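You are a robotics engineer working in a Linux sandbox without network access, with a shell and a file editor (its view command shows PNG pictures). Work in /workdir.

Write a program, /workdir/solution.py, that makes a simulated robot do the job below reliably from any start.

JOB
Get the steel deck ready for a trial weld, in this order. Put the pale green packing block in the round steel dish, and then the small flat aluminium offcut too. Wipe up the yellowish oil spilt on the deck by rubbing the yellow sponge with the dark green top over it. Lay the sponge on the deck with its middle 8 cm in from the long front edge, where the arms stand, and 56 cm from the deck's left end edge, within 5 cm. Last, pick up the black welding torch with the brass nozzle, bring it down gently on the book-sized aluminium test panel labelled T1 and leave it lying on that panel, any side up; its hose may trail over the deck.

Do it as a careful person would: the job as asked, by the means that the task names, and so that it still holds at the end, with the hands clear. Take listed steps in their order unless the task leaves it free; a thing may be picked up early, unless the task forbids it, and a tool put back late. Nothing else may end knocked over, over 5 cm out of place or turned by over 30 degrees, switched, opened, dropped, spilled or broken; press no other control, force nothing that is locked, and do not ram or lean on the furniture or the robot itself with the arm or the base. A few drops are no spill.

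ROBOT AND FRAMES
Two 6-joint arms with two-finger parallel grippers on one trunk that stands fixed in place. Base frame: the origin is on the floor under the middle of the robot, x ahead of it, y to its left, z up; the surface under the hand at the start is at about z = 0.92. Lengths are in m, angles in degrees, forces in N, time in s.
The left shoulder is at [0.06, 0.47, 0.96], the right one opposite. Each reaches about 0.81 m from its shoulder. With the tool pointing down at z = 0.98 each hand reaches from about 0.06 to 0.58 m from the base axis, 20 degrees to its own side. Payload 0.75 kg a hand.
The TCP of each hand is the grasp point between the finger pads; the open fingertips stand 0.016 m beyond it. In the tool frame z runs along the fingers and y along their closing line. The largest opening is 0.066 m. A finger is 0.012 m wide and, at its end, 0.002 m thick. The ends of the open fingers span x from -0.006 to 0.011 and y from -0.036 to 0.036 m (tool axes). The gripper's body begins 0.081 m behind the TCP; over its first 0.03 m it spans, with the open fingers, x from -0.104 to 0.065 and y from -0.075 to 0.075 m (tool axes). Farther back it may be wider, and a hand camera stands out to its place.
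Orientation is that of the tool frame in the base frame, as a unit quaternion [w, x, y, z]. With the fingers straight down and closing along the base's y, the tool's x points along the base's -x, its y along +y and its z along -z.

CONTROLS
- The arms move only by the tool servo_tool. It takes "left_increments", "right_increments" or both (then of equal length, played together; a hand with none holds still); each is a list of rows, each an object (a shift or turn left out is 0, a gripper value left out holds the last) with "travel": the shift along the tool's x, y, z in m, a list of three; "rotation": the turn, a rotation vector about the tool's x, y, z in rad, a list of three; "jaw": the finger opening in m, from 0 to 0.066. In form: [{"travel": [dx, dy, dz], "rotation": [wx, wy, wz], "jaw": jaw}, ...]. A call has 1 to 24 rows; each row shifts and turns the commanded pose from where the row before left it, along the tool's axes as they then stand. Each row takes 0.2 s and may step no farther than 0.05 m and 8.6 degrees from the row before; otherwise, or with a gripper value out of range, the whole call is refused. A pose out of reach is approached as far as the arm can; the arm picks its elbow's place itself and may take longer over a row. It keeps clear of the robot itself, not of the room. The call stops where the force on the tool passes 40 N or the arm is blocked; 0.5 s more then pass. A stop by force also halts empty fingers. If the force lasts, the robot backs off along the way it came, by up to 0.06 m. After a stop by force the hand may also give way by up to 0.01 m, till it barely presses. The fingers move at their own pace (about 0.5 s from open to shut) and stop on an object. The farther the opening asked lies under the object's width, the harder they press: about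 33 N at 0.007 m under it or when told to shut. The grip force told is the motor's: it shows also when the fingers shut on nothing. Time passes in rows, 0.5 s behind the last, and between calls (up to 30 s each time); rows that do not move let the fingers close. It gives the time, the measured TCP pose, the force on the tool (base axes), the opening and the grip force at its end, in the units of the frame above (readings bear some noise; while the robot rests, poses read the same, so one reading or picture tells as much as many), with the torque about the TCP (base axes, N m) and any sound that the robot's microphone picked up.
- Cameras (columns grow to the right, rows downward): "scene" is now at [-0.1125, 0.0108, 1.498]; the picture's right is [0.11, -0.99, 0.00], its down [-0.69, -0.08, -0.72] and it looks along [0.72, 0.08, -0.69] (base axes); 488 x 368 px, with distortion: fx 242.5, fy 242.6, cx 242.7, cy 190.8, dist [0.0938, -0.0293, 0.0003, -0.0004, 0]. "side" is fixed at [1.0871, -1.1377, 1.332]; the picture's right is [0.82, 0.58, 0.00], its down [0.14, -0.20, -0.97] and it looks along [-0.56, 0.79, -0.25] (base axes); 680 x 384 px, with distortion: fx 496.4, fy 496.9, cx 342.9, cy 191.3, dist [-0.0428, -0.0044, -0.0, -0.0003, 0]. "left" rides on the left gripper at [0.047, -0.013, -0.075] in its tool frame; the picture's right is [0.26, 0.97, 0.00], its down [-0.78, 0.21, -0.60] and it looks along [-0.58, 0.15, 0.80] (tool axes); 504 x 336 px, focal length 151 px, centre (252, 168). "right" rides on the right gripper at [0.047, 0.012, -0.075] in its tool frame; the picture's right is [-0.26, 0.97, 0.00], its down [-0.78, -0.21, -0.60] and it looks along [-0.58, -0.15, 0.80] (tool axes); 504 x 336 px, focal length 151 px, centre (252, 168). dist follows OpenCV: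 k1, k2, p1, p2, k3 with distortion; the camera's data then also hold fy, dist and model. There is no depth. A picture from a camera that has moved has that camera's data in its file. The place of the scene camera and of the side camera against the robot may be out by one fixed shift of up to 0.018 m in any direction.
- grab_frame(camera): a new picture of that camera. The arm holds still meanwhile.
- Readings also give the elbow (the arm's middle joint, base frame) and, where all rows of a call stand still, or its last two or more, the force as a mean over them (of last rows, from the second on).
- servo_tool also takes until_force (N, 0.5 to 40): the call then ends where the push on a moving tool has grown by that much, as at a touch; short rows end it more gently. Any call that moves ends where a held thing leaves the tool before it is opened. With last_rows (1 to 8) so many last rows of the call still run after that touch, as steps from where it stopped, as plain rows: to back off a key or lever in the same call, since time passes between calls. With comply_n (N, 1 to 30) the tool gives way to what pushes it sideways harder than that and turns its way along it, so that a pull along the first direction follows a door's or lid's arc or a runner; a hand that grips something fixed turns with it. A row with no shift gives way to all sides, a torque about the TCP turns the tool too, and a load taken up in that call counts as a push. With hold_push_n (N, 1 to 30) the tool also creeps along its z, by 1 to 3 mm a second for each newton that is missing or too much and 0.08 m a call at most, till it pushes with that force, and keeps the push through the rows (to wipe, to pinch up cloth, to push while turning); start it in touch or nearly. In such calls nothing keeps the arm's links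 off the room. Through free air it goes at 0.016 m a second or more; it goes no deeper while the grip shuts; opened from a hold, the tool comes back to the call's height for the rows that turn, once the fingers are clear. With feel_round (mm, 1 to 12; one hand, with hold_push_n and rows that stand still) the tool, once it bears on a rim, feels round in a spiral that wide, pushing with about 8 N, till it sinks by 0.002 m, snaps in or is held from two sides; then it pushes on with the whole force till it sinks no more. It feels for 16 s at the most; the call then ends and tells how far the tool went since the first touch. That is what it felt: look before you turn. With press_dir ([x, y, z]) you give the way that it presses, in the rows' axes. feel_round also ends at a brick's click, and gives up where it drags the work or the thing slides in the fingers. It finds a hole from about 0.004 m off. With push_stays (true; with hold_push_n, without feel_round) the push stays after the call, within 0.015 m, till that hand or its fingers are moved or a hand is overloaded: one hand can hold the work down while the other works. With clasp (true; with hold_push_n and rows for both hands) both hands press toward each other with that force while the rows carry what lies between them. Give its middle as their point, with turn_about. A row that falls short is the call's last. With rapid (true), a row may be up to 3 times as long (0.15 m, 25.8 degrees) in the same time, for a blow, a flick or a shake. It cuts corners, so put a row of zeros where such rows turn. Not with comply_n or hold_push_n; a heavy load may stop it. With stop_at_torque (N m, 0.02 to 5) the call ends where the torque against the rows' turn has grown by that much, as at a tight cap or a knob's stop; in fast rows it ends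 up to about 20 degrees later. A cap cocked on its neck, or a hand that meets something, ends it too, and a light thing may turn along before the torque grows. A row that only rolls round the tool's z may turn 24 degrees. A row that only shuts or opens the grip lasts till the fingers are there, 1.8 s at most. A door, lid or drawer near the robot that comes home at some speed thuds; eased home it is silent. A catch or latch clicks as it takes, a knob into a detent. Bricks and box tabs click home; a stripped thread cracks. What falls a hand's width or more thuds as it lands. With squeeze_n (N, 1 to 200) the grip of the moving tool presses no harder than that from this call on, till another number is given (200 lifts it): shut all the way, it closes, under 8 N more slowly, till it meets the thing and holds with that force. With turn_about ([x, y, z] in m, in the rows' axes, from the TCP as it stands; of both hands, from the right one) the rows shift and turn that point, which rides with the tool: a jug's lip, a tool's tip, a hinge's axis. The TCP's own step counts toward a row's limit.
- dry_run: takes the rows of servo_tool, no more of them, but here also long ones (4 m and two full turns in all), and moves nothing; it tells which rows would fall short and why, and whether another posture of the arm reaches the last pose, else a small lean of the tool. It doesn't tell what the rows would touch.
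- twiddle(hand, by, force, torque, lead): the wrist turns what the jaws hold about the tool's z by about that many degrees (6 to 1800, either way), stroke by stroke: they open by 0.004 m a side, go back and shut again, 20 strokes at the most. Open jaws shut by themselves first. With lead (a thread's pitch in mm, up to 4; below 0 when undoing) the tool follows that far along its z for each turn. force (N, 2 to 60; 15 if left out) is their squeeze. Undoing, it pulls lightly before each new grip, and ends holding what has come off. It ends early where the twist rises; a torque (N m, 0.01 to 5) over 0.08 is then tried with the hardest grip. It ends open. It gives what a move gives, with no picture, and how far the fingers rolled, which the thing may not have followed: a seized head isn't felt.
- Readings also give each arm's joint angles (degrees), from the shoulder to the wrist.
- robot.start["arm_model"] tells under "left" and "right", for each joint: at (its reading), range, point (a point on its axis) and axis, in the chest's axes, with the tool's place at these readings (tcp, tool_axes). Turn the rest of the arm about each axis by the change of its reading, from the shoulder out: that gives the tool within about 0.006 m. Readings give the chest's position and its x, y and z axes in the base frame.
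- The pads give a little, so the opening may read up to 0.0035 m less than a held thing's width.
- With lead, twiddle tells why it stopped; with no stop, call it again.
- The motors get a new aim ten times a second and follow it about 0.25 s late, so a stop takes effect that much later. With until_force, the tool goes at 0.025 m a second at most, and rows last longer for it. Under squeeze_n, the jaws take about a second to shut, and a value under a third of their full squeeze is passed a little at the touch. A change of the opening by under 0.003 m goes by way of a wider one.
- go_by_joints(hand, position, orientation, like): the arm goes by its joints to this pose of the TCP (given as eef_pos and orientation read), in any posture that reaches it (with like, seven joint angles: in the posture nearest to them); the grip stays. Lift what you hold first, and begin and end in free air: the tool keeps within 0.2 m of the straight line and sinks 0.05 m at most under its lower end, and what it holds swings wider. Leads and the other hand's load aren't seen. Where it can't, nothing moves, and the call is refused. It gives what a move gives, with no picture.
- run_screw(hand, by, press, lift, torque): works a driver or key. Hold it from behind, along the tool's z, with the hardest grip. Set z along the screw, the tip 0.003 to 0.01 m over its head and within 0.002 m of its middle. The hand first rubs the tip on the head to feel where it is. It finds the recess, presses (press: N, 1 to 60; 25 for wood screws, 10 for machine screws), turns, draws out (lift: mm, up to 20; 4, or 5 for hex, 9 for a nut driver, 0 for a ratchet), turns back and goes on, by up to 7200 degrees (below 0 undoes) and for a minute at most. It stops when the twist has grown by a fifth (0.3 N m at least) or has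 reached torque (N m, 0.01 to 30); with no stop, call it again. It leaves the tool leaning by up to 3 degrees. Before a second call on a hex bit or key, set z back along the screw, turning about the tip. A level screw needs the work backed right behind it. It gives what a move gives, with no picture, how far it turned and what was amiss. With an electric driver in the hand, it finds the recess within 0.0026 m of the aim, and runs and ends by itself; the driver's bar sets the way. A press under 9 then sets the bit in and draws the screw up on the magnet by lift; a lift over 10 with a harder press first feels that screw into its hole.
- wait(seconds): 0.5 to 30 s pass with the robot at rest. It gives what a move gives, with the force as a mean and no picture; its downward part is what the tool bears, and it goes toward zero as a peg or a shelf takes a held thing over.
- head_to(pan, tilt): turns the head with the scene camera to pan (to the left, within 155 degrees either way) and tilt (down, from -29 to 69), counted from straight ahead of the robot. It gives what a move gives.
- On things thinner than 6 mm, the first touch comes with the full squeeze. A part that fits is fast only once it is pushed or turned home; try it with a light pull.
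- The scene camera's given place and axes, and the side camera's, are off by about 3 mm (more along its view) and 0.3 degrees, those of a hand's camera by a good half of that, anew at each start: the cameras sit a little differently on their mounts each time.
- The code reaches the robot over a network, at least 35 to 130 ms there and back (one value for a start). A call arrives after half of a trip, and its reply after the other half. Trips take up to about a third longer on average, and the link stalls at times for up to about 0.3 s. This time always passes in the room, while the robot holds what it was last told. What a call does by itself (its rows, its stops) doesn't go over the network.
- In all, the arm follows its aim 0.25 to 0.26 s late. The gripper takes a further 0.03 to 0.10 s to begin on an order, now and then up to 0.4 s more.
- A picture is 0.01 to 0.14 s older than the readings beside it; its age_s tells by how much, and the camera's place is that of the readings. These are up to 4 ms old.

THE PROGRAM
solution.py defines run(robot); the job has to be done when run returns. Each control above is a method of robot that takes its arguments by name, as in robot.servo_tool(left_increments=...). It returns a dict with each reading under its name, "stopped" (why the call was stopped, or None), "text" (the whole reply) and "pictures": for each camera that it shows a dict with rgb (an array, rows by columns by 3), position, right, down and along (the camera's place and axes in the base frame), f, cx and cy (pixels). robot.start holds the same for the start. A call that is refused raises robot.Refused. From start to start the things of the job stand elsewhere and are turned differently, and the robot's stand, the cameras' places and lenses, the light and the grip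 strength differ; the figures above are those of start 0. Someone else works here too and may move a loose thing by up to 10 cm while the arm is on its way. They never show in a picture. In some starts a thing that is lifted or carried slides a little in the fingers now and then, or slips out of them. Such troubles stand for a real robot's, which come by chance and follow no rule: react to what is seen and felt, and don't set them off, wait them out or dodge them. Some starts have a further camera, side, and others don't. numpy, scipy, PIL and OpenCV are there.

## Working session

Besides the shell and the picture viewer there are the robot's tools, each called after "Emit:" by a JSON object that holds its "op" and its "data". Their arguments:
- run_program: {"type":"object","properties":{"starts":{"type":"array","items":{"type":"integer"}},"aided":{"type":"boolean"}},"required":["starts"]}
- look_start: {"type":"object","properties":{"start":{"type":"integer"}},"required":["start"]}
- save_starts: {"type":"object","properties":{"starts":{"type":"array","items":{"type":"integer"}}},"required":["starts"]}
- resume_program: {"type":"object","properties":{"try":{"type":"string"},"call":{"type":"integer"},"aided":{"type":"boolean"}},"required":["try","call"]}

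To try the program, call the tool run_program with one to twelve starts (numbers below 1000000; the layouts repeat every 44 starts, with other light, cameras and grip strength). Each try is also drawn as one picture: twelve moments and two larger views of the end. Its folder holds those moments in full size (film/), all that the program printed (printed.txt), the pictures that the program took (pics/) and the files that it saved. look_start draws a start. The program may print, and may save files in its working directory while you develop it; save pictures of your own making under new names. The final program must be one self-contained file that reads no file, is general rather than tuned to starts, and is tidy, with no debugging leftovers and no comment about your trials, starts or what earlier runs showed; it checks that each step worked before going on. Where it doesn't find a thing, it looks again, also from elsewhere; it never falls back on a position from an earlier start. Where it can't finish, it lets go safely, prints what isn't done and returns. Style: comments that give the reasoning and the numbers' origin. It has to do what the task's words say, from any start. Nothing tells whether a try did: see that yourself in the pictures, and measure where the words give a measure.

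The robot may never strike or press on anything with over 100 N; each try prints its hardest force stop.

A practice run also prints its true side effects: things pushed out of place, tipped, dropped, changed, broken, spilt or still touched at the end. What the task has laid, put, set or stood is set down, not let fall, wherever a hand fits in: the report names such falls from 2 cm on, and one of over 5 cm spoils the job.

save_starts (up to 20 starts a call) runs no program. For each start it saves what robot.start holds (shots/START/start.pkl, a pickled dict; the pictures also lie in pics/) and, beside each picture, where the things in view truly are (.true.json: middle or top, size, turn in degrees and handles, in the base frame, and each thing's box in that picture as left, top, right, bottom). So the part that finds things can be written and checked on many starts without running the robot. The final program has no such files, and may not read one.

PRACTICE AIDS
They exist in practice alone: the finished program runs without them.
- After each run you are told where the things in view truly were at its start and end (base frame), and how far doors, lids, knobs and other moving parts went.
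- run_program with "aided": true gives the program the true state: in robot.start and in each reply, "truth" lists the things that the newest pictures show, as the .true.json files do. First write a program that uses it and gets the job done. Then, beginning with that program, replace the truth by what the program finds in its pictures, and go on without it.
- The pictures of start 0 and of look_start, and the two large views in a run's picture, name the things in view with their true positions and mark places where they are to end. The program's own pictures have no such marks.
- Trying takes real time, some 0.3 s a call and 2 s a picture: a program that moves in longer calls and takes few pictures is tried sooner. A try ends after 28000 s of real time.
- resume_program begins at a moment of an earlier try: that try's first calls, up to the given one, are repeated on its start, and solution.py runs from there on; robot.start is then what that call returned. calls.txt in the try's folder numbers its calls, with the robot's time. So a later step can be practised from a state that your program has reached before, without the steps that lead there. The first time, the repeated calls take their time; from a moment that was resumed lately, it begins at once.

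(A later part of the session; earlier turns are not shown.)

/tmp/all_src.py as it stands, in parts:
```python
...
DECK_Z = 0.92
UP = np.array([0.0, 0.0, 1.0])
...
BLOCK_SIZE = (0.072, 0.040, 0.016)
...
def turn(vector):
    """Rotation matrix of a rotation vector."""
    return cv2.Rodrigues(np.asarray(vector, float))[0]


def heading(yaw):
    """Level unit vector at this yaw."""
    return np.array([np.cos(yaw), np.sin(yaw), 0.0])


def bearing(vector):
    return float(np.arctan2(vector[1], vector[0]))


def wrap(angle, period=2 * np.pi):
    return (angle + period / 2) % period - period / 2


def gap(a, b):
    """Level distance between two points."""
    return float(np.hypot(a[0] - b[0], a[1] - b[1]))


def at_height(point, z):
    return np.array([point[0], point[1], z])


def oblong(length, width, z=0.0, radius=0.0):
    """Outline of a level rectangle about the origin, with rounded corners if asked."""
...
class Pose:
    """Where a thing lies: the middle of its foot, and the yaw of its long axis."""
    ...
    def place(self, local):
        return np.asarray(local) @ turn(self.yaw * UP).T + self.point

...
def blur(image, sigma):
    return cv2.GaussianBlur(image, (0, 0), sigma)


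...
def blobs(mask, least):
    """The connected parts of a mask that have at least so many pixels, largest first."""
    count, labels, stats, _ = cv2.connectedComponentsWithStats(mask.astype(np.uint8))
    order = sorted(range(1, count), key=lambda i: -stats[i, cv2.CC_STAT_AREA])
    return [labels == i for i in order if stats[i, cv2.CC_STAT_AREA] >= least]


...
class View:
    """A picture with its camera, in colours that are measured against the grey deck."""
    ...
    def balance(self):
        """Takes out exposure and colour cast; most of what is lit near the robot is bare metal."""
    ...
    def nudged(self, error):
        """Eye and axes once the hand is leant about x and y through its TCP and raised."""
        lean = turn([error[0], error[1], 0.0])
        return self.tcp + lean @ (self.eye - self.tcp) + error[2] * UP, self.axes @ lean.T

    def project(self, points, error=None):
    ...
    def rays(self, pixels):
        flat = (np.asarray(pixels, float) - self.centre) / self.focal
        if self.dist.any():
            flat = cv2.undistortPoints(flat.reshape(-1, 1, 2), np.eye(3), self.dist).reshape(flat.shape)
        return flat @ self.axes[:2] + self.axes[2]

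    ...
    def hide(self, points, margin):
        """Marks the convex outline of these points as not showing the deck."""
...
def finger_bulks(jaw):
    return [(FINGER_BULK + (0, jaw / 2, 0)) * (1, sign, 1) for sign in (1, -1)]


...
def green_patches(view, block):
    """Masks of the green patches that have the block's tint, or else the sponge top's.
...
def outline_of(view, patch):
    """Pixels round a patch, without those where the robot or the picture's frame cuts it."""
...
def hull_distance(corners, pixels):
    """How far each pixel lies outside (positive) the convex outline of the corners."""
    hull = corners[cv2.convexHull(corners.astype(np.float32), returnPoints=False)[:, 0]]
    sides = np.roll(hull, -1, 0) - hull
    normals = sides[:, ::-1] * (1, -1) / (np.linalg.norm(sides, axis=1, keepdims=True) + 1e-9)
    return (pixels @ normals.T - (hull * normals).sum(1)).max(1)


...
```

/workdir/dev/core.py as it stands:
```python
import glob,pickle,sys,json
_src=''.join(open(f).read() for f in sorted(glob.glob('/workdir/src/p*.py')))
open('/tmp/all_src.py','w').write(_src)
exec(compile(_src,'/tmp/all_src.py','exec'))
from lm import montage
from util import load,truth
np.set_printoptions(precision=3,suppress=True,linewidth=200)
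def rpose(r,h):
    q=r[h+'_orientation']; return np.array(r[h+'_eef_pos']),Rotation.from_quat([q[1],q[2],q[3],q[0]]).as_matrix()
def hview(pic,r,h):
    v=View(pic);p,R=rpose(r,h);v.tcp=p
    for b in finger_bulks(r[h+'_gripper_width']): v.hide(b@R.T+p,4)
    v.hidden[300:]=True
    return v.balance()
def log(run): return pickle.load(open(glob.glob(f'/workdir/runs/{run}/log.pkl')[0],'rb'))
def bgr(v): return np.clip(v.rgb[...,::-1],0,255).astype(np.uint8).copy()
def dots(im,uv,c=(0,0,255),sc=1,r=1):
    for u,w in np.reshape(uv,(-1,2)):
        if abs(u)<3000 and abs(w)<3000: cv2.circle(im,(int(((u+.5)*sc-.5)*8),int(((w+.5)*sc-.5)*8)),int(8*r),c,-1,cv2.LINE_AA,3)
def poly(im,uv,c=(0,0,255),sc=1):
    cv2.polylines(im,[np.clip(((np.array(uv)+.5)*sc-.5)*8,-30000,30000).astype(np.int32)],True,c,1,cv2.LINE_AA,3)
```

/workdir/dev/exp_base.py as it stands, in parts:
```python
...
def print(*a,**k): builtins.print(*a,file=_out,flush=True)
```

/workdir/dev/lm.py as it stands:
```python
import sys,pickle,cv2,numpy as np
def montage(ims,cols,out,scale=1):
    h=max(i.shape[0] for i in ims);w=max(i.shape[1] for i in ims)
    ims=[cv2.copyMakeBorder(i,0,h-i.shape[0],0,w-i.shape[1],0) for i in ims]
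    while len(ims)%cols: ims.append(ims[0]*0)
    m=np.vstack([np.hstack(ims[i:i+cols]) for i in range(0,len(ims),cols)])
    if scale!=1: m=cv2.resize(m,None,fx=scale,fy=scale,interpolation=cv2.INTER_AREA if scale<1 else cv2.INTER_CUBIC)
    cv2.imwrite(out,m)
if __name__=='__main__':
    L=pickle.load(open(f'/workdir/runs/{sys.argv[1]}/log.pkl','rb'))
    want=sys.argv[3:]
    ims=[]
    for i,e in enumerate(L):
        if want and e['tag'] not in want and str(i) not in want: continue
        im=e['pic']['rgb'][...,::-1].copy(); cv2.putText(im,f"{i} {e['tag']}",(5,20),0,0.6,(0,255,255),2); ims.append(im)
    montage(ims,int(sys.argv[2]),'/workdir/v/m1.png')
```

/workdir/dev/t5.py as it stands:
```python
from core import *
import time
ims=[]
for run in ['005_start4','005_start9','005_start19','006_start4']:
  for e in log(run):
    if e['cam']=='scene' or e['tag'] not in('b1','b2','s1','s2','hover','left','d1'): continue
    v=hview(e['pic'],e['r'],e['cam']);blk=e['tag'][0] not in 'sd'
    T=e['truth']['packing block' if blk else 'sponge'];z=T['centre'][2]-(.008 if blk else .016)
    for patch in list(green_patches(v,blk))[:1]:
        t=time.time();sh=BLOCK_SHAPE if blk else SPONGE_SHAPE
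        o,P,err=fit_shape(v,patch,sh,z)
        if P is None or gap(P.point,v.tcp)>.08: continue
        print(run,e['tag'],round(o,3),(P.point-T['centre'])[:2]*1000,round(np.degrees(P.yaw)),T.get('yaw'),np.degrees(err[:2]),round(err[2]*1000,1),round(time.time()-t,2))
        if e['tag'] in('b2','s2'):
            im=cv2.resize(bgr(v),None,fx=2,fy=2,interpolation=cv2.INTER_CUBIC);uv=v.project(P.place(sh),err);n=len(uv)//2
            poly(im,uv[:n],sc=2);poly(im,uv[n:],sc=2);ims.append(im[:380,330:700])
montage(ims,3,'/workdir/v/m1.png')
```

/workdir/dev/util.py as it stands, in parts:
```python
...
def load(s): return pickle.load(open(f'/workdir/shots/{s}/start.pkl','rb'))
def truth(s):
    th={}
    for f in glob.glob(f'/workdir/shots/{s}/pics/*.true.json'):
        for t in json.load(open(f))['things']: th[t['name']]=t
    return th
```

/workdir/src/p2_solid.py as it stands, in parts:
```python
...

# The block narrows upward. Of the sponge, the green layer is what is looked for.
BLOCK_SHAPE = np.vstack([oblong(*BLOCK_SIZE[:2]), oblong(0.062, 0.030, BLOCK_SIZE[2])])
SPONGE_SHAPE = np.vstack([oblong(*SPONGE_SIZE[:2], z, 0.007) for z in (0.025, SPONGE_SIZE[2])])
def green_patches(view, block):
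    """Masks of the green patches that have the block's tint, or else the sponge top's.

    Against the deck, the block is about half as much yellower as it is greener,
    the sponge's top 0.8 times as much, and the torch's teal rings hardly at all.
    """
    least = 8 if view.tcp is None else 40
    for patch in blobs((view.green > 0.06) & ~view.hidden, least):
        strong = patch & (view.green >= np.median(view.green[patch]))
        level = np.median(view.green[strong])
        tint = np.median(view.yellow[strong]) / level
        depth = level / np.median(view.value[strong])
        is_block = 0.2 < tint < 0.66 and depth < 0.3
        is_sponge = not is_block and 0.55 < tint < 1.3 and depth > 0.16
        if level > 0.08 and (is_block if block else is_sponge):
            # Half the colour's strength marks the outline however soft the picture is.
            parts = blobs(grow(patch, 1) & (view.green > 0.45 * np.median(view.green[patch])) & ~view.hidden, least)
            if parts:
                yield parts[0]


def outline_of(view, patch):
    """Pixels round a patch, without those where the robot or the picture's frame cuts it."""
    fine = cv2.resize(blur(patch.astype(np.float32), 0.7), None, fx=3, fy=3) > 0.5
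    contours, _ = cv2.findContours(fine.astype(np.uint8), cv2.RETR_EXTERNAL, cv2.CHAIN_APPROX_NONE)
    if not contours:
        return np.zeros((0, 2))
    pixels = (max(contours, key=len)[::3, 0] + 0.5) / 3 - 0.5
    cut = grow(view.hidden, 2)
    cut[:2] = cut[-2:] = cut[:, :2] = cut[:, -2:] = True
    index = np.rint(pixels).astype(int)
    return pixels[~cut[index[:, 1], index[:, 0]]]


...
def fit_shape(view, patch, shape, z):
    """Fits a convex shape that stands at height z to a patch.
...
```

```bash
cd /workdir/dev; cat > t6.py <<'E'
from core import *
V=[]
for run in ['005_start4','005_start9','005_start19','006_start4']:
  for e in log(run):
    if e['cam']=='scene' or e['tag'] not in('b1','b2','p5','p2','p3','p4','hover','left'): continue
    v=hview(e['pic'],e['r'],e['cam']);T=e['truth']['packing block'];z=T['centre'][2]-.008
    for patch in list(green_patches(v,True))[:1]:
        if patch.sum()>1000: V.append((v,outline_of(v,patch),z,run,e['tag'],T,patch))
def shape(s):
    return np.array([(x,y,0) for x in(-s[0],s[0]) for y in(-s[1],s[1])]+[(x,y,s[6]) for x in(s[2],s[3]) for y in(s[4],s[5])])
def f(q):
    sh=shape(q[:7]);o=[(q[[0,1,6]]-[.036,.02,.016])/.0003]
    for i,(v,px,z,_,_,T,_) in enumerate(V):
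        a=q[7+6*i:13+6*i];c=v.project(Pose((T['centre'][0]+a[0],T['centre'][1]+a[1],z),np.radians(T['yaw'])+a[2]).place(sh),a[3:])
        o+=[hull_distance(c,px)*.7,a/[.005,.005,.05,.035,.035,.004]]
    return np.concatenate(o)
q=least_squares(f,np.r_[.036,.02,-.035,.035,-.014,.014,.016,np.zeros(6*len(V))],x_scale=np.r_[[.001]*7,[.001,.001,.01,.01,.01,.001]*len(V)],loss='soft_l1',max_nfev=30).x
print(q[:7]*1000)
ims=[]
for i,(v,px,z,run,tag,T,patch) in enumerate(V):
    a=q[7+6*i:13+6*i];print(run,tag,a[[0,1,5]]*1000,np.degrees(a[2:5]))
    c=v.project(Pose((T['centre'][0]+a[0],T['centre'][1]+a[1],z),np.radians(T['yaw'])+a[2]).place(shape(q[:7])),a[3:])
    if tag in('b2','p5','p3'):
        im=cv2.resize(bgr(v),None,fx=3,fy=3,interpolation=cv2.INTER_CUBIC);dots(im,px,(255,0,0),3,.6);dots(im,c,sc=3,r=2);m=((c.mean(0))*3).astype(int);ims.append(cv2.getRectSubPix(im,(380,340),(int(m[0]),int(m[1]))))
montage(ims[:9],3,'/workdir/v/m1.png')
E
python3 t6.py
```

```text
[ 34.769  18.946 -35.416  37.331 -13.491  14.064  15.874]
005_start4 p2 [-3.38  -3.062  1.125] [-0.388 -0.277 -1.553]
005_start4 p3 [-0.743 -3.705  1.654] [-0.201 -0.141 -2.154]
005_start4 p4 [-4.525 -0.29   0.821] [-0.411  0.268 -0.552]
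005_start4 p5 [-2.514 -0.299  3.922] [-1.352  1.911 -1.641]
005_start4 b1 [-1.668 -7.478  0.281] [-0.452  0.362 -1.084]
005_start4 b2 [-0.015 -9.613  1.266] [ 0.471 -2.082 -1.128]
005_start9 p2 [ 1.375  4.149 -2.649] [-3.182 -0.859 -0.13 ]
005_start9 p3 [4.278 7.327 0.124] [-3.308 -0.409 -0.743]
005_start9 p4 [ 0.554  8.173 -5.434] [-3.984  1.598  0.719]
005_start9 p5 [ 0.168  6.911 -2.95 ] [-3.403 -1.16   0.039]
005_start9 b1 [-1.268  3.273 -0.72 ] [-3.088 -1.331 -0.123]
005_start9 b2 [-0.926  2.583 -0.061] [-3.001 -2.141  0.11 ]
005_start19 p2 [-0.11   0.433  5.987] [-1.936 -1.006  0.089]
005_start19 p3 [ 0.685 -0.959  2.324] [-1.346 -3.051 -0.228]
005_start19 p4 [-0.202 -2.379  4.126] [-1.895 -1.295 -0.165]
005_start19 p5 [1.94  2.311 2.829] [-2.989 -0.621 -0.71 ]
005_start19 b1 [1.2   5.321 5.235] [-2.418 -0.269  0.476]
005_start19 b2 [0.618 6.661 4.686] [-2.793  1.3    0.853]
006_start4 hover [-0.36  -9.128  1.151] [ 0.498 -2.213 -0.298]
006_start4 left [ 0.695 -8.13  -1.717] [-0.872  4.504 -0.589]
```

View /workdir/v/m1.png

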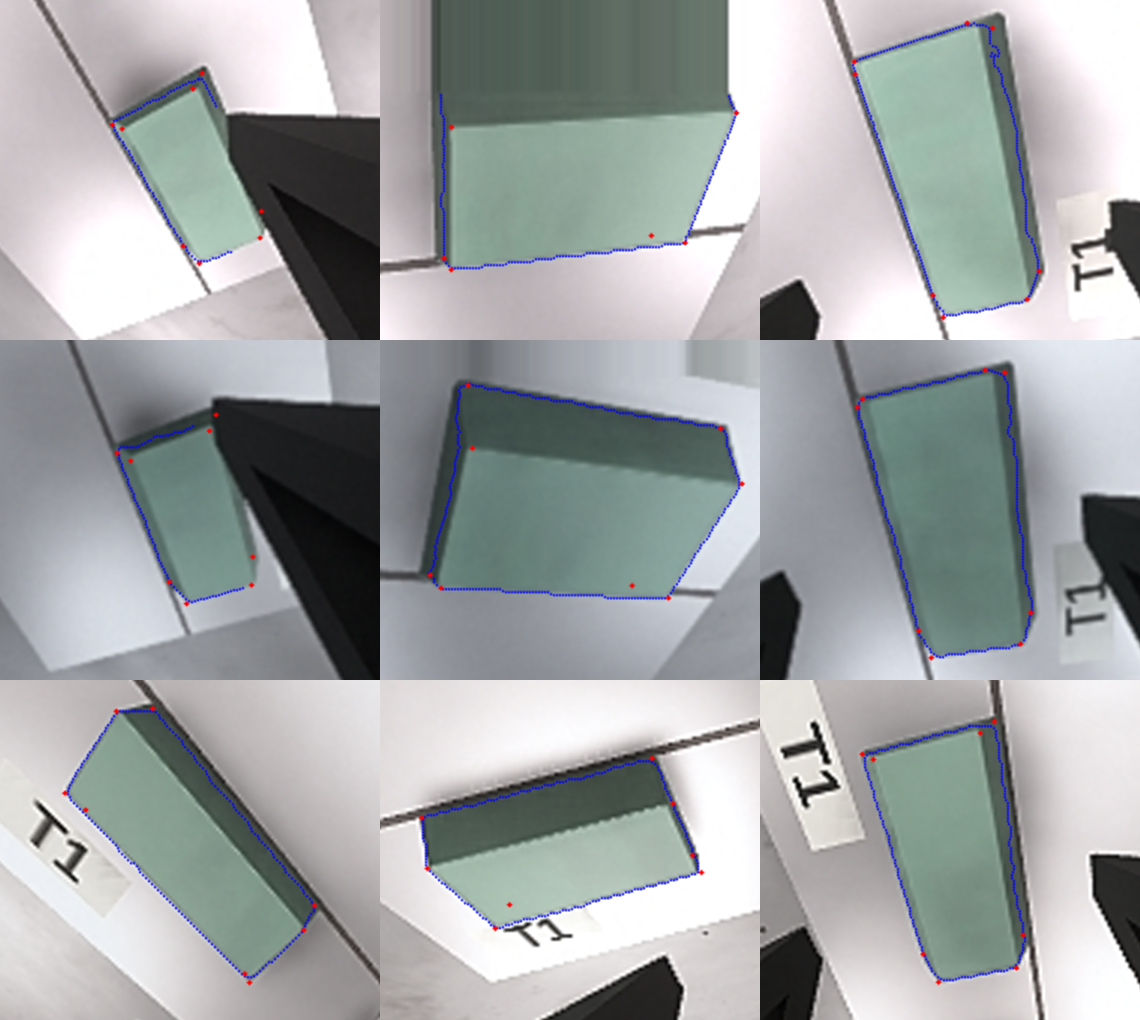

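```bash
cd /workdir/src; python3 - <<'E'
s=open('p2_solid.py').read()
s=s.replace("oblong(0.062, 0.030, BLOCK_SIZE[2])","oblong(BLOCK_SIZE[0], 0.028, BLOCK_SIZE[2])").replace("# The block narrows upward.","# The block's long sides lean inward.")
a=s.index("    least = 8 if");b=s.index("def outline_of")
s=s[:a]+'''    least = 8 if view.tcp is None else 40
    greenness = view.green / np.maximum(view.value, 0.3) * ~view.hidden     # alike in light and shade
    for patch in blobs(greenness > 0.065, least):
        strong = patch & (view.green >= np.median(view.green[patch]))
        tint = np.median(view.yellow[strong]) / np.median(view.green[strong])
        depth = np.median(greenness[strong])
        is_block = 0.2 < tint < 0.66 and 0.08 < depth < 0.27
        is_sponge = not is_block and 0.55 < tint < 1.3 and depth > 0.16
        if is_block if block else is_sponge:
            # A little under half the colour's strength marks the outline however soft the picture is.
            yield from blobs(patch & (greenness > 0.4 * np.median(greenness[patch])), least)[:1]


'''+s[b:]
open('p2_solid.py','w').write(s)
E
cd ../dev; python3 t5.py; cat > t7.py <<'E'
from core import *
for cam in ['scene']:
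  for blk in (True,False):
    out=[]
    for s in range(44):
        d=load(s);T=truth(s)['packing block' if blk else 'sponge'];v=View(d['pictures'][cam]).balance();z=T['centre'][2]-(.008 if blk else .016)
        r=[fit_shape(v,p,BLOCK_SHAPE if blk else SPONGE_SHAPE,z) for p in green_patches(v,blk)]
        r=[a for a in r if a[1] is not None and .15<a[1].point[0]<.9 and abs(a[1].point[1])<.8]
        r.sort(key=lambda a:-a[0])
        out.append(f"{s}:"+','.join(f"{a[0]:.2f}/{gap(a[1].point,T['centre'])*1000:.0f}"+(f"/{np.degrees(wrap(a[1].yaw-np.radians(T['yaw']),np.pi)):.0f}" if blk else '') for a in r[:2]))
    print(blk,' '.join(out))
E
python3 t7.py
```

```text
005_start4 b1 0.968 [-1.577 -8.469] 76 -103.0 [ 0.292 -1.539] -0.2 0.03
005_start4 b2 0.977 [-0.806 -8.633] 76 -103.0 [ 0.078 -1.633] -0.4 0.03
005_start4 s1 0.985 [0.77  3.013] 18 None [ 2.383 -3.54 ] -3.0 0.03
005_start4 s2 0.988 [-0.782  2.857] 19 None [ 2.344 -3.293] -0.2 0.03
005_start9 b1 0.971 [-1.208  3.18 ] 69 -108.0 [-1.258 -0.214] 0.6 0.03
005_start9 b2 0.976 [-0.37   3.006] 69 -108.0 [-1.18  -1.037] 0.3 0.03
005_start9 s1 0.986 [1.252 3.448] 10 None [-2.26  -1.781] 0.8 0.04
005_start9 s2 0.984 [-0.695  0.638] 9 None [-2.819 -1.501] 3.4 0.03
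005_start19 b1 0.961 [3.351 6.485] 85 87.0 [-0.052 -0.983] 4.8 0.03
005_start19 b2 0.97 [1.802 5.607] 85 87.0 [-0.321 -0.452] 5.4 0.03
005_start19 s1 0.989 [-0.598  1.196] 179 None [ 1.472 -2.192] -6.4 0.03
005_start19 s2 0.986 [-3.377  1.29 ] -1 None [ 1.126 -1.961] -3.7 0.03
006_start4 hover 0.977 [-0.261 -8.44 ] 76 -103.0 [ 0.127 -1.837] -0.4 0.03
006_start4 left 0.979 [  1.15  -13.894] 60 -120.0 [-0.488 -1.374] -1.2 0.03
True 0:0.83/16/-2 1:0.87/14/1 2:0.91/26/-0 3:0.91/10/-1 4:0.86/13/2,0.02/135/-82 5:0.80/14/-1 6:0.89/12/3 7:0.87/21/2 8:0.84/7/-0 9:0.85/12/-0 10:0.90/10/-0 11:0.23/20/7 12:0.87/16/-1 13:0.73/1/-1 14:0.90/6/1 15:0.88/17/0 16:0.76/16/-2 17:0.87/11/-0 18:0.80/10/-1 19:0.88/11/1 20:0.87/10/-1 21:0.86/10/-2 22:0.85/8/-0 23:0.86/8/-0 24:0.77/10/-1 25:0.80/8/-2 26:0.88/13/0 27:0.90/15/0 28:0.81/3/1 29:0.77/7/1 30:0.82/13/5 31:0.81/8/-2 32:0.72/11/-4 33:0.91/11/-3 34:0.90/14/0 35:0.84/2/-1 36:0.83/10/3 37:0.82/9/-2 38:0.83/8/-2 39:0.87/15/0 40:0.95/20/2 41:0.87/12/0 42:0.84/8/2 43:0.86/9/-1
False 0:0.61/11 1:0.94/19 2:0.92/19 3:0.91/16 4:0.95/16 5:0.68/16 6:0.95/14 7:0.68/16 8:0.46/34 9:0.91/14 10:0.88/10 11:0.76/9 12:0.71/25 13:0.67/11 14:0.96/11 15:0.92/15 16: 17:0.92/16 18:0.93/11 19:0.72/4 20:0.90/9 21:0.67/14 22:0.93/14 23:0.93/15 24:0.95/13 25:0.95/10 26:0.88/12 27:0.96/20 28:0.38/53,0.21/8 29:0.90/9 30:0.91/18 31:0.53/22 32:0.77/17 33:0.82/14 34:0.85/19 35: 36:0.88/7 37:0.34/39 38:0.82/11 39:0.80/13 40:0.78/26 41:0.90/18 42:0.20/59 43:0.92/11
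```

```bash
cd /workdir/src; cat > p6_arm.py <<'E'
# ---------------------------------------------------------------- the arms

def tool_axes(yaw, pitch=0.0, roll=0.0):
    """Fingers down and closing across yaw, then leant forward (pitch) and to the left (roll)."""
    return turn(yaw * UP) @ turn([roll, 0, 0]) @ turn([0, -pitch, 0]) @ np.diag([-1.0, 1.0, -1.0])


def reaches(side, point, axes, spare=0.0):
    wrist = point - WRIST_TO_TCP * axes[:, 2] - SHOULDER[side]
    return np.linalg.norm(wrist) < ARM_SPAN - spare and np.hypot(*wrist[:2]) > 0.12


class Arm:
    """One arm. Poses are where the hand truly is, as far as its error has been seen."""

    def __init__(self, robot, side):
        self.robot, self.side = robot, side
        self.reading = robot.start
        self.aim, self.aim_axes = self.read_pose()      # what the servo was last told
        self.error = np.zeros(3)                        # lean about x and y, and rise
        self.camera_shift = np.zeros(3)                 # of the camera on its mount, in tool axes

    def read_pose(self):
        w, x, y, z = self.reading[self.side + "_orientation"]
        return np.array(self.reading[self.side + "_eef_pos"]), Rotation.from_quat([x, y, z, w]).as_matrix()

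    @property
    def lean(self):
        return turn([self.error[0], self.error[1], 0.0])

    @property
    def point(self):
        return self.read_pose()[0] + self.error[2] * UP

    @property
    def axes(self):
        return self.lean @ self.read_pose()[1]

    @property
    def jaw(self):
        return self.reading[self.side + "_gripper_width"]

    def rows(self, aim, aim_axes, stride, jaw=None):
        """Rows for a straight way from the present aim to a new one, which is noted as told."""
        spin = Rotation.from_matrix(self.aim_axes.T @ aim_axes).as_rotvec()
        shift = aim - self.aim
        count = int(max(1, np.ceil(np.linalg.norm(shift) / stride), np.ceil(np.linalg.norm(spin) / 0.14)))
        rows = [{"travel": (shift / count @ self.aim_axes @ turn(spin * i / count)).tolist(),
                 "rotation": (spin / count).tolist()} for i in range(count)]
        if jaw is not None:
            rows[0]["jaw"] = float(np.clip(jaw, 0.0, JAW_OPEN))
        self.aim, self.aim_axes = np.array(aim, float), aim_axes
        return rows

    def play(self, rows, **options):
        """Sends the rows; returns why they were stopped, if they were."""
        for first in range(0, len(rows), 24):
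            self.reading = self.robot.servo_tool(**{self.side + "_increments": rows[first:first + 24]}, **options)
            if self.reading["stopped"]:
                # A stop leaves the servo's aim about where the tool is.
                self.aim, axes = self.read_pose()
                if any(any(row["rotation"]) for row in rows):
                    self.aim_axes = axes
                return self.reading["stopped"]
        return None

    def move(self, point, axes=None, jaw=None, stride=0.04, **options):
        axes = self.aim_axes if axes is None else self.lean.T @ axes
        return self.play(self.rows(np.asarray(point) - self.error[2] * UP, axes, stride, jaw), **options)

    def shift(self, by, stride=0.04, **options):
        return self.play(self.rows(self.aim + by, self.aim_axes, stride), **options)

    def settle(self, point, within=0.002, tries=3):
        """Friction and sag leave the tool up to 15 mm off its aim; this moves the aim to make up."""
        for _ in range(tries):
            off = point - self.point
            if np.linalg.norm(off) < within or self.shift(0.85 * off * min(1.0, 0.02 / np.linalg.norm(off))):
                return

    def set_jaw(self, jaw, **options):
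        return self.play(self.rows(self.aim, self.aim_axes, 1.0, jaw), **options)

    def look(self):
        view = View(self.robot.grab_frame(camera=self.side)["pictures"][self.side])
        view.tcp = self.read_pose()[0]
        view.eye += self.read_pose()[1] @ self.camera_shift
        view.eye, view.axes = view.nudged(self.error)
        view.tcp = self.point
        for bulk in finger_bulks(self.jaw):
            view.hide(bulk @ self.axes.T + self.point, 4)
        view.hidden[300:] = True        # the gripper's own body may show along the lower border
        return view.balance()


E
cd ../dev; cat > spy.py <<'E'


# ======================= development only
import pickle as _pickle, time as _time
_out=open('out.txt','w')
def note(*a):
    print(*[np.round(x,4) if isinstance(x,(np.ndarray,float,np.floating)) else x for x in a],file=_out,flush=True)
np.set_printoptions(suppress=True,linewidth=200)
class Spy:
    def __init__(s,robot):
        s._r=robot;s.start=robot.start;s.Refused=robot.Refused;s.log=[];s.truth={};s.last=robot.start;s.n=0;s.tag='';s.upd(robot.start)
    def upd(s,r):
        for t in r.get('truth') or []: s.truth[t['name']]=t
    def __getattr__(s,k):
        f=getattr(s._r,k)
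        def g(**kw):
            r=f(**kw);s.upd(r);s.n+=1
            if k=='grab_frame':
                c=kw['camera'];s.log.append(dict(tag=s.tag,n=s.n,cam=c,pic=r['pictures'][c],r={a:b for a,b in s.last.items() if a!='pictures'},truth=dict(s.truth),seen=r.get('truth')))
                note(f'  #{s.n} PIC {len(s.log)-1} {c} {s.tag}')
            elif 'clock' in r:
                s.last=r
                for h in SIDES:
                    if h+'_increments' in kw:
                        o={a:b for a,b in kw.items() if 'increments' not in a}
                        note(f"  #{s.n} {r['clock']} {h[0]} n={len(kw[h+'_increments'])} {o or ''} {r[h+'_eef_pos']} F{r[h+'_contact_force']} w={r[h+'_gripper_width']} g={r[h+'_grasp_force']}",(r['text'].split('clock')[0][:230].replace('\n',' ')),*[f'{a}={b}' for a,b in r.items() if 'sound' in a or 'heard' in a])
            return r
        return g
    def save(s):
        for e in s.log:
            e['pic']=dict(e['pic'])
        _pickle.dump(s.log,open('log.pkl','wb'))
_run=run
def run(robot):
    s=Spy(robot)
    try: _run(s)
    finally: s.save()
E
cat > e4.py <<'E'
def tr(robot,n): return robot.truth[n]
def run(robot):
    A={h:Arm(robot,h) for h in SIDES}
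    def park(a): a.move([.27,SHOULDER[a.side][1],1.15],tool_axes(0))
    def scene(tag): robot.tag=tag; return View(robot.grab_frame(camera='scene')['pictures']['scene']).balance()
    for a in A.values(): park(a)
    robot.head_to(pan=0,tilt=48); scene('home')
    dk=np.array(tr(robot,'steel deck')['top'])
    a=A['right']
    for k,(name,jaw) in enumerate([('packing block',.064),('aluminium offcut',.05)]):
        c=np.array(tr(robot,name)['centre']); b=bearing(c-SHOULDER['right']); yaw=b+wrap(np.radians(tr(robot,name)['yaw'])-b,np.pi)
        a.move(at_height(c,1.05),tool_axes(yaw),jaw); a.move(at_height(c,.995)); a.settle(at_height(c,.995)); robot.tag='hover'; a.look()
        a.shift(-.06*UP,.004,until_force=5); a.set_jaw(0); a.shift(.06*UP)
        g=np.array([dk[0]-.3+.1*k,-.62,1.02]); a.move(g,tool_axes(-1.2)); a.move(at_height(g,.975)); a.shift(-.06*UP,.004,until_force=5); a.set_jaw(a.jaw+.015); a.shift(.08*UP)
    park(a)
    # sponge
    v=scene('sp'); P=max((fit_shape(v,p,SPONGE_SHAPE,DECK_Z) for p in green_patches(v,False)),key=lambda r:r[0])[1]
    a=A['left']; oil=dk+[-.135,.18,0]; pitch=np.radians(25)
    b=bearing(P.point-SHOULDER['left'])
    for back in (.08,.055,.04):
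        yaw=b+wrap(P.yaw-b,np.pi); R=tool_axes(yaw,pitch); g=at_height(P.point,DECK_Z+.026)
        a.move(g-back*R[:,2],R,JAW_OPEN); a.settle(g-back*R[:,2],.0015)
        robot.tag='splook'; v=a.look(); o,P,err=max((fit_shape(v,p,SPONGE_SHAPE,DECK_Z) for p in green_patches(v,False)),key=lambda r:r[0]); a.error+=err
        note('sponge',o,P.point,np.degrees(P.yaw),np.degrees(a.error[:2]),a.error[2],a.point)
    g=at_height(P.point,DECK_Z+.026); a.settle(g-.035*R[:,2],.001); a.shift(g-a.point,.006); a.settle(g); robot.tag='spat'; a.look(); note(tr(robot,'sponge'))
    a.set_jaw(.045); a.look(); note(tr(robot,'sponge'))
    a.shift(.05*UP); a.look(); note(tr(robot,'sponge'))
    b=bearing(oil-SHOULDER['left']); R=tool_axes(b,pitch)
    a.move(at_height(oil,1.0),R); a.move(at_height(oil,.97))
    for rep in range(3):
        a.move(at_height(oil,.965)); a.shift(-.05*UP,.004,until_force=4); robot.tag='wipe0'; a.look(); note(tr(robot,'sponge'))
        f=heading(b); l=heading(b+np.pi/2); o=a.aim.copy(); rows=[]
        for u,w in [(0,.04),(0,-.04),(0,.04),(0,-.04),(0,0)]: rows+=a.rows(o+u*f+w*l,a.aim_axes,.02)
        a.play(rows,hold_push_n=4,press_dir=(-UP@a.aim_axes).tolist()); a.aim=a.read_pose()[0]; robot.tag='wipe1'; a.look(); note(tr(robot,'sponge'))
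        a.shift(.05*UP); a.move(at_height(oil,1.02)-.12*f); a.look(); park(a); scene('wiped'); a.move(at_height(oil,1.0),R)
    goal=dk+[-.28,.19,0]; a.move(at_height(goal,1.0),tool_axes(bearing(goal-SHOULDER['left']),pitch)); a.move(at_height(goal,.965)); a.shift(-.05*UP,.004,until_force=4)
    a.set_jaw(JAW_OPEN); a.shift(-.06*a.axes[:,2]); park(a); scene('laid')
E
cat > build.sh <<'E'
#!/bin/bash
cd /workdir
if [ "$1" = final ]; then cat src/p*.py > solution.py
elif [ -n "$1" ]; then cat src/p*.py dev/$1 dev/spy.py > solution.py
else cat src/p*.py dev/spy.py > solution.py; fi
python3 -m py_compile solution.py; wc -l solution.py; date
E
chmod +x build.sh; ./build.sh e4.py
```

```text
481 solution.py
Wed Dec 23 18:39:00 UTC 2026
```

Emit:
{"op": "run_program", "data": {"starts": [19], "aided": true}}

```text
start 19: the program ran to its end; ended at 134 s after 94 calls; force stops 0; side effects: none; picture: runs/007_start19/film.png
truly, at the start (base frame, m): packing block middle [0.404, -0.365, 0.95], turned 87.0 degrees; steel parts dish middle [0.294, 0.141, 0.941], turned -105.0 degrees; aluminium offcut middle [0.41, -0.255, 0.945], turned 87.0 degrees; sponge middle [0.461, 0.152, 0.936]; steel deck top [0.57, -0.2, 0.92], turned -90.0 degrees; welding torch middle [0.641, -0.342, 0.938], turned -90.0 degrees; aluminium test panel middle [0.387, -0.304, 0.931], turned 87.0 degrees; gas nozzle middle [0.54, -0.252, 0.93], turned -90.0 degrees; torch trigger middle [0.662, -0.353, 0.939], slid to -0.0 (shut 0.0, open 0.005); pliers middle [0.342, 0.399, 0.928], turned -90.0 degrees
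truly, at the end (base frame, m): packing block middle [0.404, -0.365, 0.95], turned 88.0 degrees; steel parts dish middle [0.294, 0.141, 0.941], turned -105.0 degrees; aluminium offcut middle [0.368, -0.62, 0.923], turned -66.0 degrees; sponge middle [0.419, -0.092, 0.936]; steel deck top [0.57, -0.2, 0.92], turned -90.0 degrees; welding torch middle [0.641, -0.342, 0.938], turned -90.0 degrees; aluminium test panel middle [0.387, -0.304, 0.931], turned 87.0 degrees; pliers middle [0.342, 0.399, 0.928], turned -90.0 degrees; gas nozzle middle [0.54, -0.252, 0.93], turned -90.0 degrees
truly, parts that move: torch trigger slides from 0 (shut) to 5 (open) mm: -0 at the start, -0 to -0 on the way, -0 at the end; spray bottle trigger turns from 0 (shut) to 20 (open) degrees: -0 at the start, -0 to -0 on the way, -0 at the end
```

```bash
cd /workdir; d=$(ls -t runs | head -1); echo $d; sed -n '/PIC 3/,$p' runs/$d/out.txt | cut -c1-200 | sed "s/'name': 'sponge', //; s/stopped in row/STOP/; s/the force on the tool changed.*//" | head -70
```

```text
007_start19
  #30 PIC 3 scene sp
  #31 54.6 l n=10  [0.4277, 0.1555, 1.0206] F[-12.0, 12.7, -5.3] w=0.066 g=0.0 
  #32 55.4 l n=1  [0.4319, 0.1494, 1.0181] F[-12.3, 14.4, -6.2] w=0.066 g=0.0 
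  #33 56.2 l n=1  [0.4319, 0.1488, 1.0184] F[-4.3, 6.6, -0.1] w=0.066 g=0.1 
  #34 57.0 l n=1  [0.4321, 0.1485, 1.0184] F[4.9, -4.1, 5.3] w=0.066 g=0.1 
  #35 PIC 4 left splook
sponge 0.9795 [0.4568 0.1486 0.92  ] -0.3792 [ 0.1248 -2.8199] -0.0039 [0.4321 0.1485 1.0145]
  #36 58.1 l n=1  [0.4332, 0.1491, 1.0067] F[0.4, -1.3, 5.7] w=0.066 g=0.0 
  #37 58.9 l n=1  [0.4339, 0.1489, 1.0002] F[1.5, -3.3, 7.6] w=0.066 g=0.1 
  #38 PIC 5 left splook
sponge 0.9791 [0.4562 0.149  0.92  ] 179.5453 [ 0.3514 -2.6156] -0.0034 [0.4339 0.1489 0.9968]
  #39 59.8 l n=1  [0.4392, 0.1488, 0.9918] F[1.9, -3.9, 7.3] w=0.066 g=0.1 
  #40 60.6 l n=1  [0.44, 0.1488, 0.9862] F[1.4, -2.8, 7.7] w=0.066 g=0.1 
  #41 PIC 6 left splook
sponge 0.9813 [0.456  0.1496 0.92  ] 179.6722 [ 0.357  -2.4648] -0.0025 [0.44   0.1488 0.9837]
  #42 61.6 l n=1  [0.4404, 0.1488, 0.9813] F[2.0, -3.2, 7.7] w=0.066 g=0.0 
  #43 62.4 l n=1  [0.4414, 0.1497, 0.9797] F[2.4, -4.4, 6.4] w=0.066 g=0.0 
  #44 64.1 l n=6  [0.4568, 0.1511, 0.9526] F[1.9, -2.9, 9.5] w=0.066 g=0.0 
  #45 64.9 l n=1  [0.4576, 0.1509, 0.949] F[1.8, -2.3, 10.1] w=0.066 g=0.0 
  #46 65.7 l n=1  [0.4563, 0.1505, 0.9458] F[3.1, -2.0, 6.5] w=0.066 g=0.1 
  #47 66.5 l n=1  [0.4556, 0.1497, 0.9452] F[-1.9, 3.0, 1.5] w=0.066 g=0.1 
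  #48 PIC 7 left spat
{'centre': [0.462, 0.152, 0.954], 'corners': [[0.513, 0.134, 0.94], [0.498, 0.192, 0.968], [0.411, 0.17, 0.968], [0.426, 0.113, 0.94]], 'top_z': 0.987}
  #49 67.8 l n=1  [0.4544, 0.1492, 0.9445] F[-0.1, -0.3, 3.8] w=0.0447 g=2.1 
  #50 PIC 8 left spat
{'centre': [0.461, 0.152, 0.955], 'corners': [[0.511, 0.133, 0.937], [0.499, 0.186, 0.975], [0.412, 0.17, 0.973], [0.421, 0.121, 0.945]], 'top_z': 0.99}
  #51 69.4 l n=2  [0.4536, 0.1501, 0.9747] F[-4.5, 3.2, -9.2] w=0.0437 g=1.8 
  #52 PIC 9 left spat
{'centre': [0.461, 0.153, 0.985], 'corners': [[0.51, 0.135, 0.965], [0.499, 0.185, 1.006], [0.412, 0.17, 1.004], [0.42, 0.123, 0.973]], 'top_z': 1.02}
  #53 72.0 l n=7  [0.4389, -0.0163, 1.002] F[-17.9, 22.5, -8.2] w=0.0437 g=1.7 
  #54 73.5 l n=1  [0.4382, -0.0173, 0.9614] F[-0.7, 2.0, -2.3] w=0.0433 g=1.7 
  #55 74.8 l n=1  [0.4378, -0.0179, 0.9574] F[-6.0, 7.1, -4.2] w=0.0429 g=1.7 
  #56 75.9 l n=13 {'until_force': 4} [0.438, -0.0178, 0.9552] F[5.7, -7.7, 1.1] w=0.0479 g=1.1 
  #57 PIC 10 left wipe0
{'centre': [0.444, -0.021, 0.962], 'corners': [[0.493, -0.035, 0.976], [0.429, 0.03, 0.978], [0.395, -0.011, 0.939], [0.46, -0.072, 0.947]], 'top_z': 1.0}
  #58 80.8 l n=21 {'hold_push_n': 4, 'press_dir': [0.40301377099341307, 0.03793732246323001, 0.9144072724743552]} [0.422, -0.0316, 0.9404] F[-4.6, -8.2, 10.4] w=0.0438 g=0.1 
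  #59 PIC 11 left wipe1
{'centre': [0.443, -0.042, 0.953], 'corners': [[0.492, -0.049, 0.972], [0.408, -0.008, 0.971], [0.395, -0.035, 0.933], [0.478, -0.076, 0.934]], 'top_z': 0.985}
  #60 81.9 l n=2  [0.4338, -0.0183, 0.9735] F[-13.6, 16.5, -7.5] w=0.0449 g=0.0 
  #61 83.3 l n=4  [0.3785, 0.0849, 1.0019] F[13.0, -15.5, 3.9] w=0.0449 g=0.1 
  #62 PIC 12 left wipe1
  #63 86.4 l n=11  [0.2886, 0.4839, 1.1404] F[-1.7, -1.2, -9.9] w=0.0449 g=0.1 
  #64 PIC 13 scene wiped
  #65 89.9 l n=14  [0.4512, 0.0005, 0.9959] F[-17.8, 21.5, -7.1] w=0.0447 g=0.0 
  #66 90.7 l n=1  [0.4545, -0.0031, 0.9701] F[5.4, -4.7, 8.9] w=0.0445 g=0.1 
  #67 93.1 l n=13 {'until_force': 4} [0.4502, -0.0049, 0.9439] F[-16.5, 20.9, -4.6] w=0.0449 g=0.1 
  #68 PIC 14 left wipe0
{'centre': [0.427, -0.078, 0.936], 'corners': [[0.48, -0.089, 0.949], [0.417, -0.025, 0.949], [0.374, -0.067, 0.949], [0.438, -0.131, 0.949]], 'top_z': 0.952}
  #69 98.0 l n=21 {'hold_push_n': 4, 'press_dir': [0.40301377099341307, 0.03793732246323001, 0.9144072724743552]} [0.4445, -0.0128, 0.9398] F[-8.1, 4.9, 5.0] w=0.0444 g=0.0 
  #70 PIC 15 left wipe1
{'centre': [0.424, -0.084, 0.936], 'corners': [[0.478, -0.086, 0.923], [0.405, -0.033, 0.949], [0.37, -0.082, 0.935], [0.443, -0.134, 0.949]], 'top_z': 0.952}
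  #71 99.1 l n=2  [0.4483, -0.0057, 0.9764] F[-16.2, 19.2, -8.9] w=0.0449 g=0.0 
  #72 100.5 l n=4  [0.3705, 0.0798, 1.0027] F[14.3, -14.6, 3.7] w=0.0449 g=0.1 
  #73 PIC 16 left wipe1
  #74 103.4 l n=11  [0.2782, 0.4747, 1.136] F[-0.5, 0.4, -9.7] w=0.0449 g=0.0 
  #75 PIC 17 scene wiped
  #76 106.9 l n=14  [0.4412, -0.0094, 0.9969] F[-18.8, 22.2, -8.5] w=0.0449 g=0.0 
  #77 107.7 l n=1  [0.4433, -0.0122, 0.9633] F[8.2, -8.0, 5.7] w=0.0449 g=0.1 
  #78 109.8 l n=13 {'until_force': 4} [0.4403, -0.0108, 0.9401] F[-13.9, 17.0, -4.7] w=0.0449 g=0.0 
  #79 PIC 18 left wipe0
{'centre': [0.424, -0.084, 0.936], 'corners': [[0.478, -0.086, 0.923], [0.405, -0.033, 0.949], [0.37, -0.082, 0.935], [0.443, -0.134, 0.949]], 'top_z': 0.952}
  #80 114.7 l n=21 {'hold_push_n': 4, 'press_dir': [0.40301377099341307, 0.03793732246323001, 0.9144072724743552]} [0.4346, -0.0196, 0.9401] F[-3.1, -1.9, 8.6] w=0.0442 g=0.0 
  #81 PIC 19 left wipe1
{'centre': [0.419, -0.092, 0.936], 'corners': [[0.472, -0.08, 0.949], [0.388, -0.048, 0.949], [0.367, -0.104, 0.949], [0.45, -0.136, 0.949]], 'top_z': 0.952}
  #82 115.8 l n=2  [0.4378, -0.0116, 0.9725] F[-13.4, 16.8, -7.6] w=0.0449 g=0.0 
  #83 117.2 l n=4  [0.3672, 0.0789, 1.0003] F[12.4, -15.5, 3.4] w=0.0449 g=0.0 
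  #84 PIC 20 left wipe1
  #85 120.2 l n=11  [0.2771, 0.4789, 1.1354] F[-0.6, -0.3, -9.5] w=0.0449 g=0.1 
  #86 PIC 21 scene wiped
  #87 123.7 l n=14  [0.4394, -0.0075, 0.9938] F[-18.4, 21.3, -8.7] w=0.0449 g=0.1 
```

```bash
cd /workdir; sed -n '1,22p' runs/007_start19/out.txt | cut -c1-170; cd dev; python3 lm.py 007_start19 3 1 6 7 9 11 13
```

```text
  #1 2.8 l n=11  [0.2734, 0.4711, 1.1492] F[9.8, 0.4, 6.2] w=0.066 g=0.0 
  #2 4.4 r n=5  [0.2772, -0.4696, 1.1486] F[10.9, 1.0, 7.4] w=0.066 g=0.1 
  #4 PIC 0 scene home
  #5 8.4 r n=11  [0.4013, -0.3679, 1.0515] F[-12.3, -4.5, -5.5] w=0.066 g=0.0 
  #6 9.4 r n=2  [0.4052, -0.3656, 1.0017] F[0.7, 0.6, 7.0] w=0.066 g=0.1 
  #7 10.2 r n=1  [0.404, -0.3653, 0.9952] F[1.5, -0.5, 7.3] w=0.066 g=0.0 
  #8 PIC 1 right hover
  #9 13.2 r n=15 {'until_force': 5} [0.4049, -0.3641, 0.9583] F[-2.9, -1.0, -3.0] w=0.066 g=0.1 
  #10 14.7 r n=1  [0.4034, -0.3647, 0.9588] F[-7.5, -2.6, -0.6] w=0.0381 g=31.3 
  #11 16.0 r n=2  [0.4045, -0.3635, 1.0062] F[5.1, 2.5, 5.3] w=0.0 g=25.2 
  #12 20.6 r n=20  [0.2701, -0.6193, 1.0161] F[2.7, -0.9, -5.5] w=0.0 g=25.4 
  #13 21.6 r n=2  [0.2697, -0.6196, 0.982] F[0.3, 0.9, 6.0] w=0.0 g=25.0 
  #14 24.9 r n=15 {'until_force': 5} [0.2689, -0.6196, 0.9355] F[-0.6, 0.6, -2.6] w=0.0 g=25.5 
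  #15 25.9 r n=1  [0.2662, -0.6202, 0.9359] F[-3.3, -0.1, 1.8] w=0.0144 g=0.2 
  #16 27.1 r n=3  [0.2677, -0.6192, 1.0073] F[1.7, -2.1, -9.0] w=0.015 g=0.1 
  #17 31.7 r n=20  [0.4104, -0.2602, 1.0454] F[-13.7, -9.8, -8.0] w=0.0499 g=0.1 
  #18 32.7 r n=2  [0.4102, -0.2573, 0.9976] F[2.1, 0.8, 6.3] w=0.0499 g=0.0 
  #19 33.5 r n=1  [0.4101, -0.2559, 0.9934] F[-0.1, -1.3, 4.6] w=0.0499 g=0.0 
  #20 PIC 2 right hover
  #21 36.4 r n=15 {'until_force': 5} [0.4109, -0.2539, 0.9584] F[-4.4, -2.3, -3.1] w=0.0501 g=0.8 
  #22 37.4 r n=1  [0.4093, -0.2548, 0.9586] F[-8.6, -5.1, -0.5] w=0.0228 g=32.8 
  #23 38.4 r n=2  [0.4108, -0.254, 1.0037] F[1.1, 1.3, -8.6] w=0.0228 g=32.6 
```

View /workdir/v/m1.png

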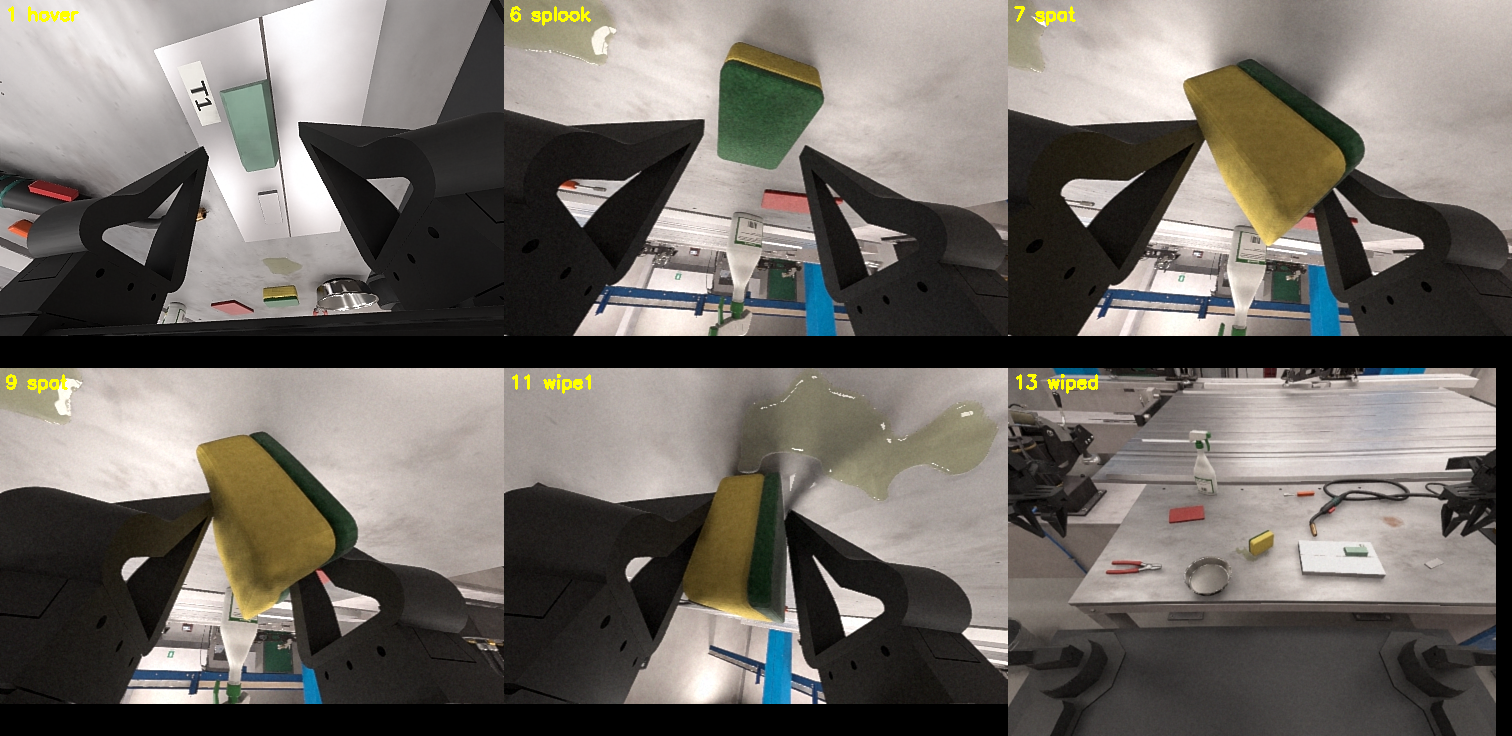

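```bash
cd /workdir/dev; cat > t8.py <<'E'
from core import *
L=log('007_start19');ims=[]
for i in (4,5,6):
    e=L[i];v=hview(e['pic'],e['r'],'left');p,R=rpose(e['r'],'left')
    o,P,err=max((fit_shape(v,q,SPONGE_SHAPE,DECK_Z) for q in green_patches(v,False)),key=lambda r:r[0])
    dark=blur(v.rgb.max(2),.7)<75;tips=[]
    im=cv2.resize(bgr(v),None,fx=4,fy=4,interpolation=cv2.INTER_CUBIC)
    for sg in(1,-1):
        c=v.project(p+R@[.006,sg*.033,.016]);x0,y0=int(c[0])-12,int(c[1])-12
        yy,xx=np.nonzero(dark[y0:y0+25,x0:x0+25]);ray=v.rays(np.c_[xx+x0,yy+y0])@R;ee=(v.eye-p)@R
        Q=ee+ray*(.016-ee[2])/ray[:,2:];k=np.argsort(Q[:,0]-sg*Q[:,1]*1.0)[-3:];tips.append(Q[k].mean(0))
        dots(im,v.project(p+np.array([[x,sg*y,z] for x in(-.006,.006) for y in(.034,) for z in(.016,0,-.016)])@R.T),sc=4,r=2)
    lean=turn([err[0],err[1],0])
    print(np.array(tips)*1000,'sponge top corners in tool',(P.place(oblong(.09,.06,.032))-p-err[2]*UP)@(lean@R)*1000)
    uv=v.project(P.place(SPONGE_SHAPE),err);poly(im,uv[16:],sc=4);ims.append(im[100:800,700:1350])
montage(ims[1:],2,'/workdir/v/m1.png')
E
python3 t8.py; ls ../runs/007_start19/film
```

```text
[[  8.764  32.951  16.   ]
 [  8.312 -35.794  16.   ]] sponge top corners in tool [[-33.871  29.898  87.371]
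 [ 46.276  30.58   46.431]
 [ 46.741 -29.419  46.342]
 [-33.406 -30.1    87.282]]
[[  8.248  32.773  16.   ]
 [  8.259 -35.781  16.   ]] sponge top corners in tool [[-42.826  30.633  68.457]
 [ 39.116  30.647  31.234]
 [ 39.361 -29.35   31.75 ]
 [-42.581 -29.364  68.973]]
[[  8.731  33.325  16.   ]
 [  8.314 -35.414  16.   ]] sponge top corners in tool [[-42.498  31.616  53.676]
 [ 39.448  31.161  16.464]
 [ 39.527 -28.832  17.372]
 [-42.418 -28.377  54.584]]
00_0s.png
01_6s.png
02_26s.png
03_37s.png
04_48s.png
05_62s.png
06_73s.png
07_86s.png
08_99s.png
09_110s.png
10_128s.png
11_134s.png
```

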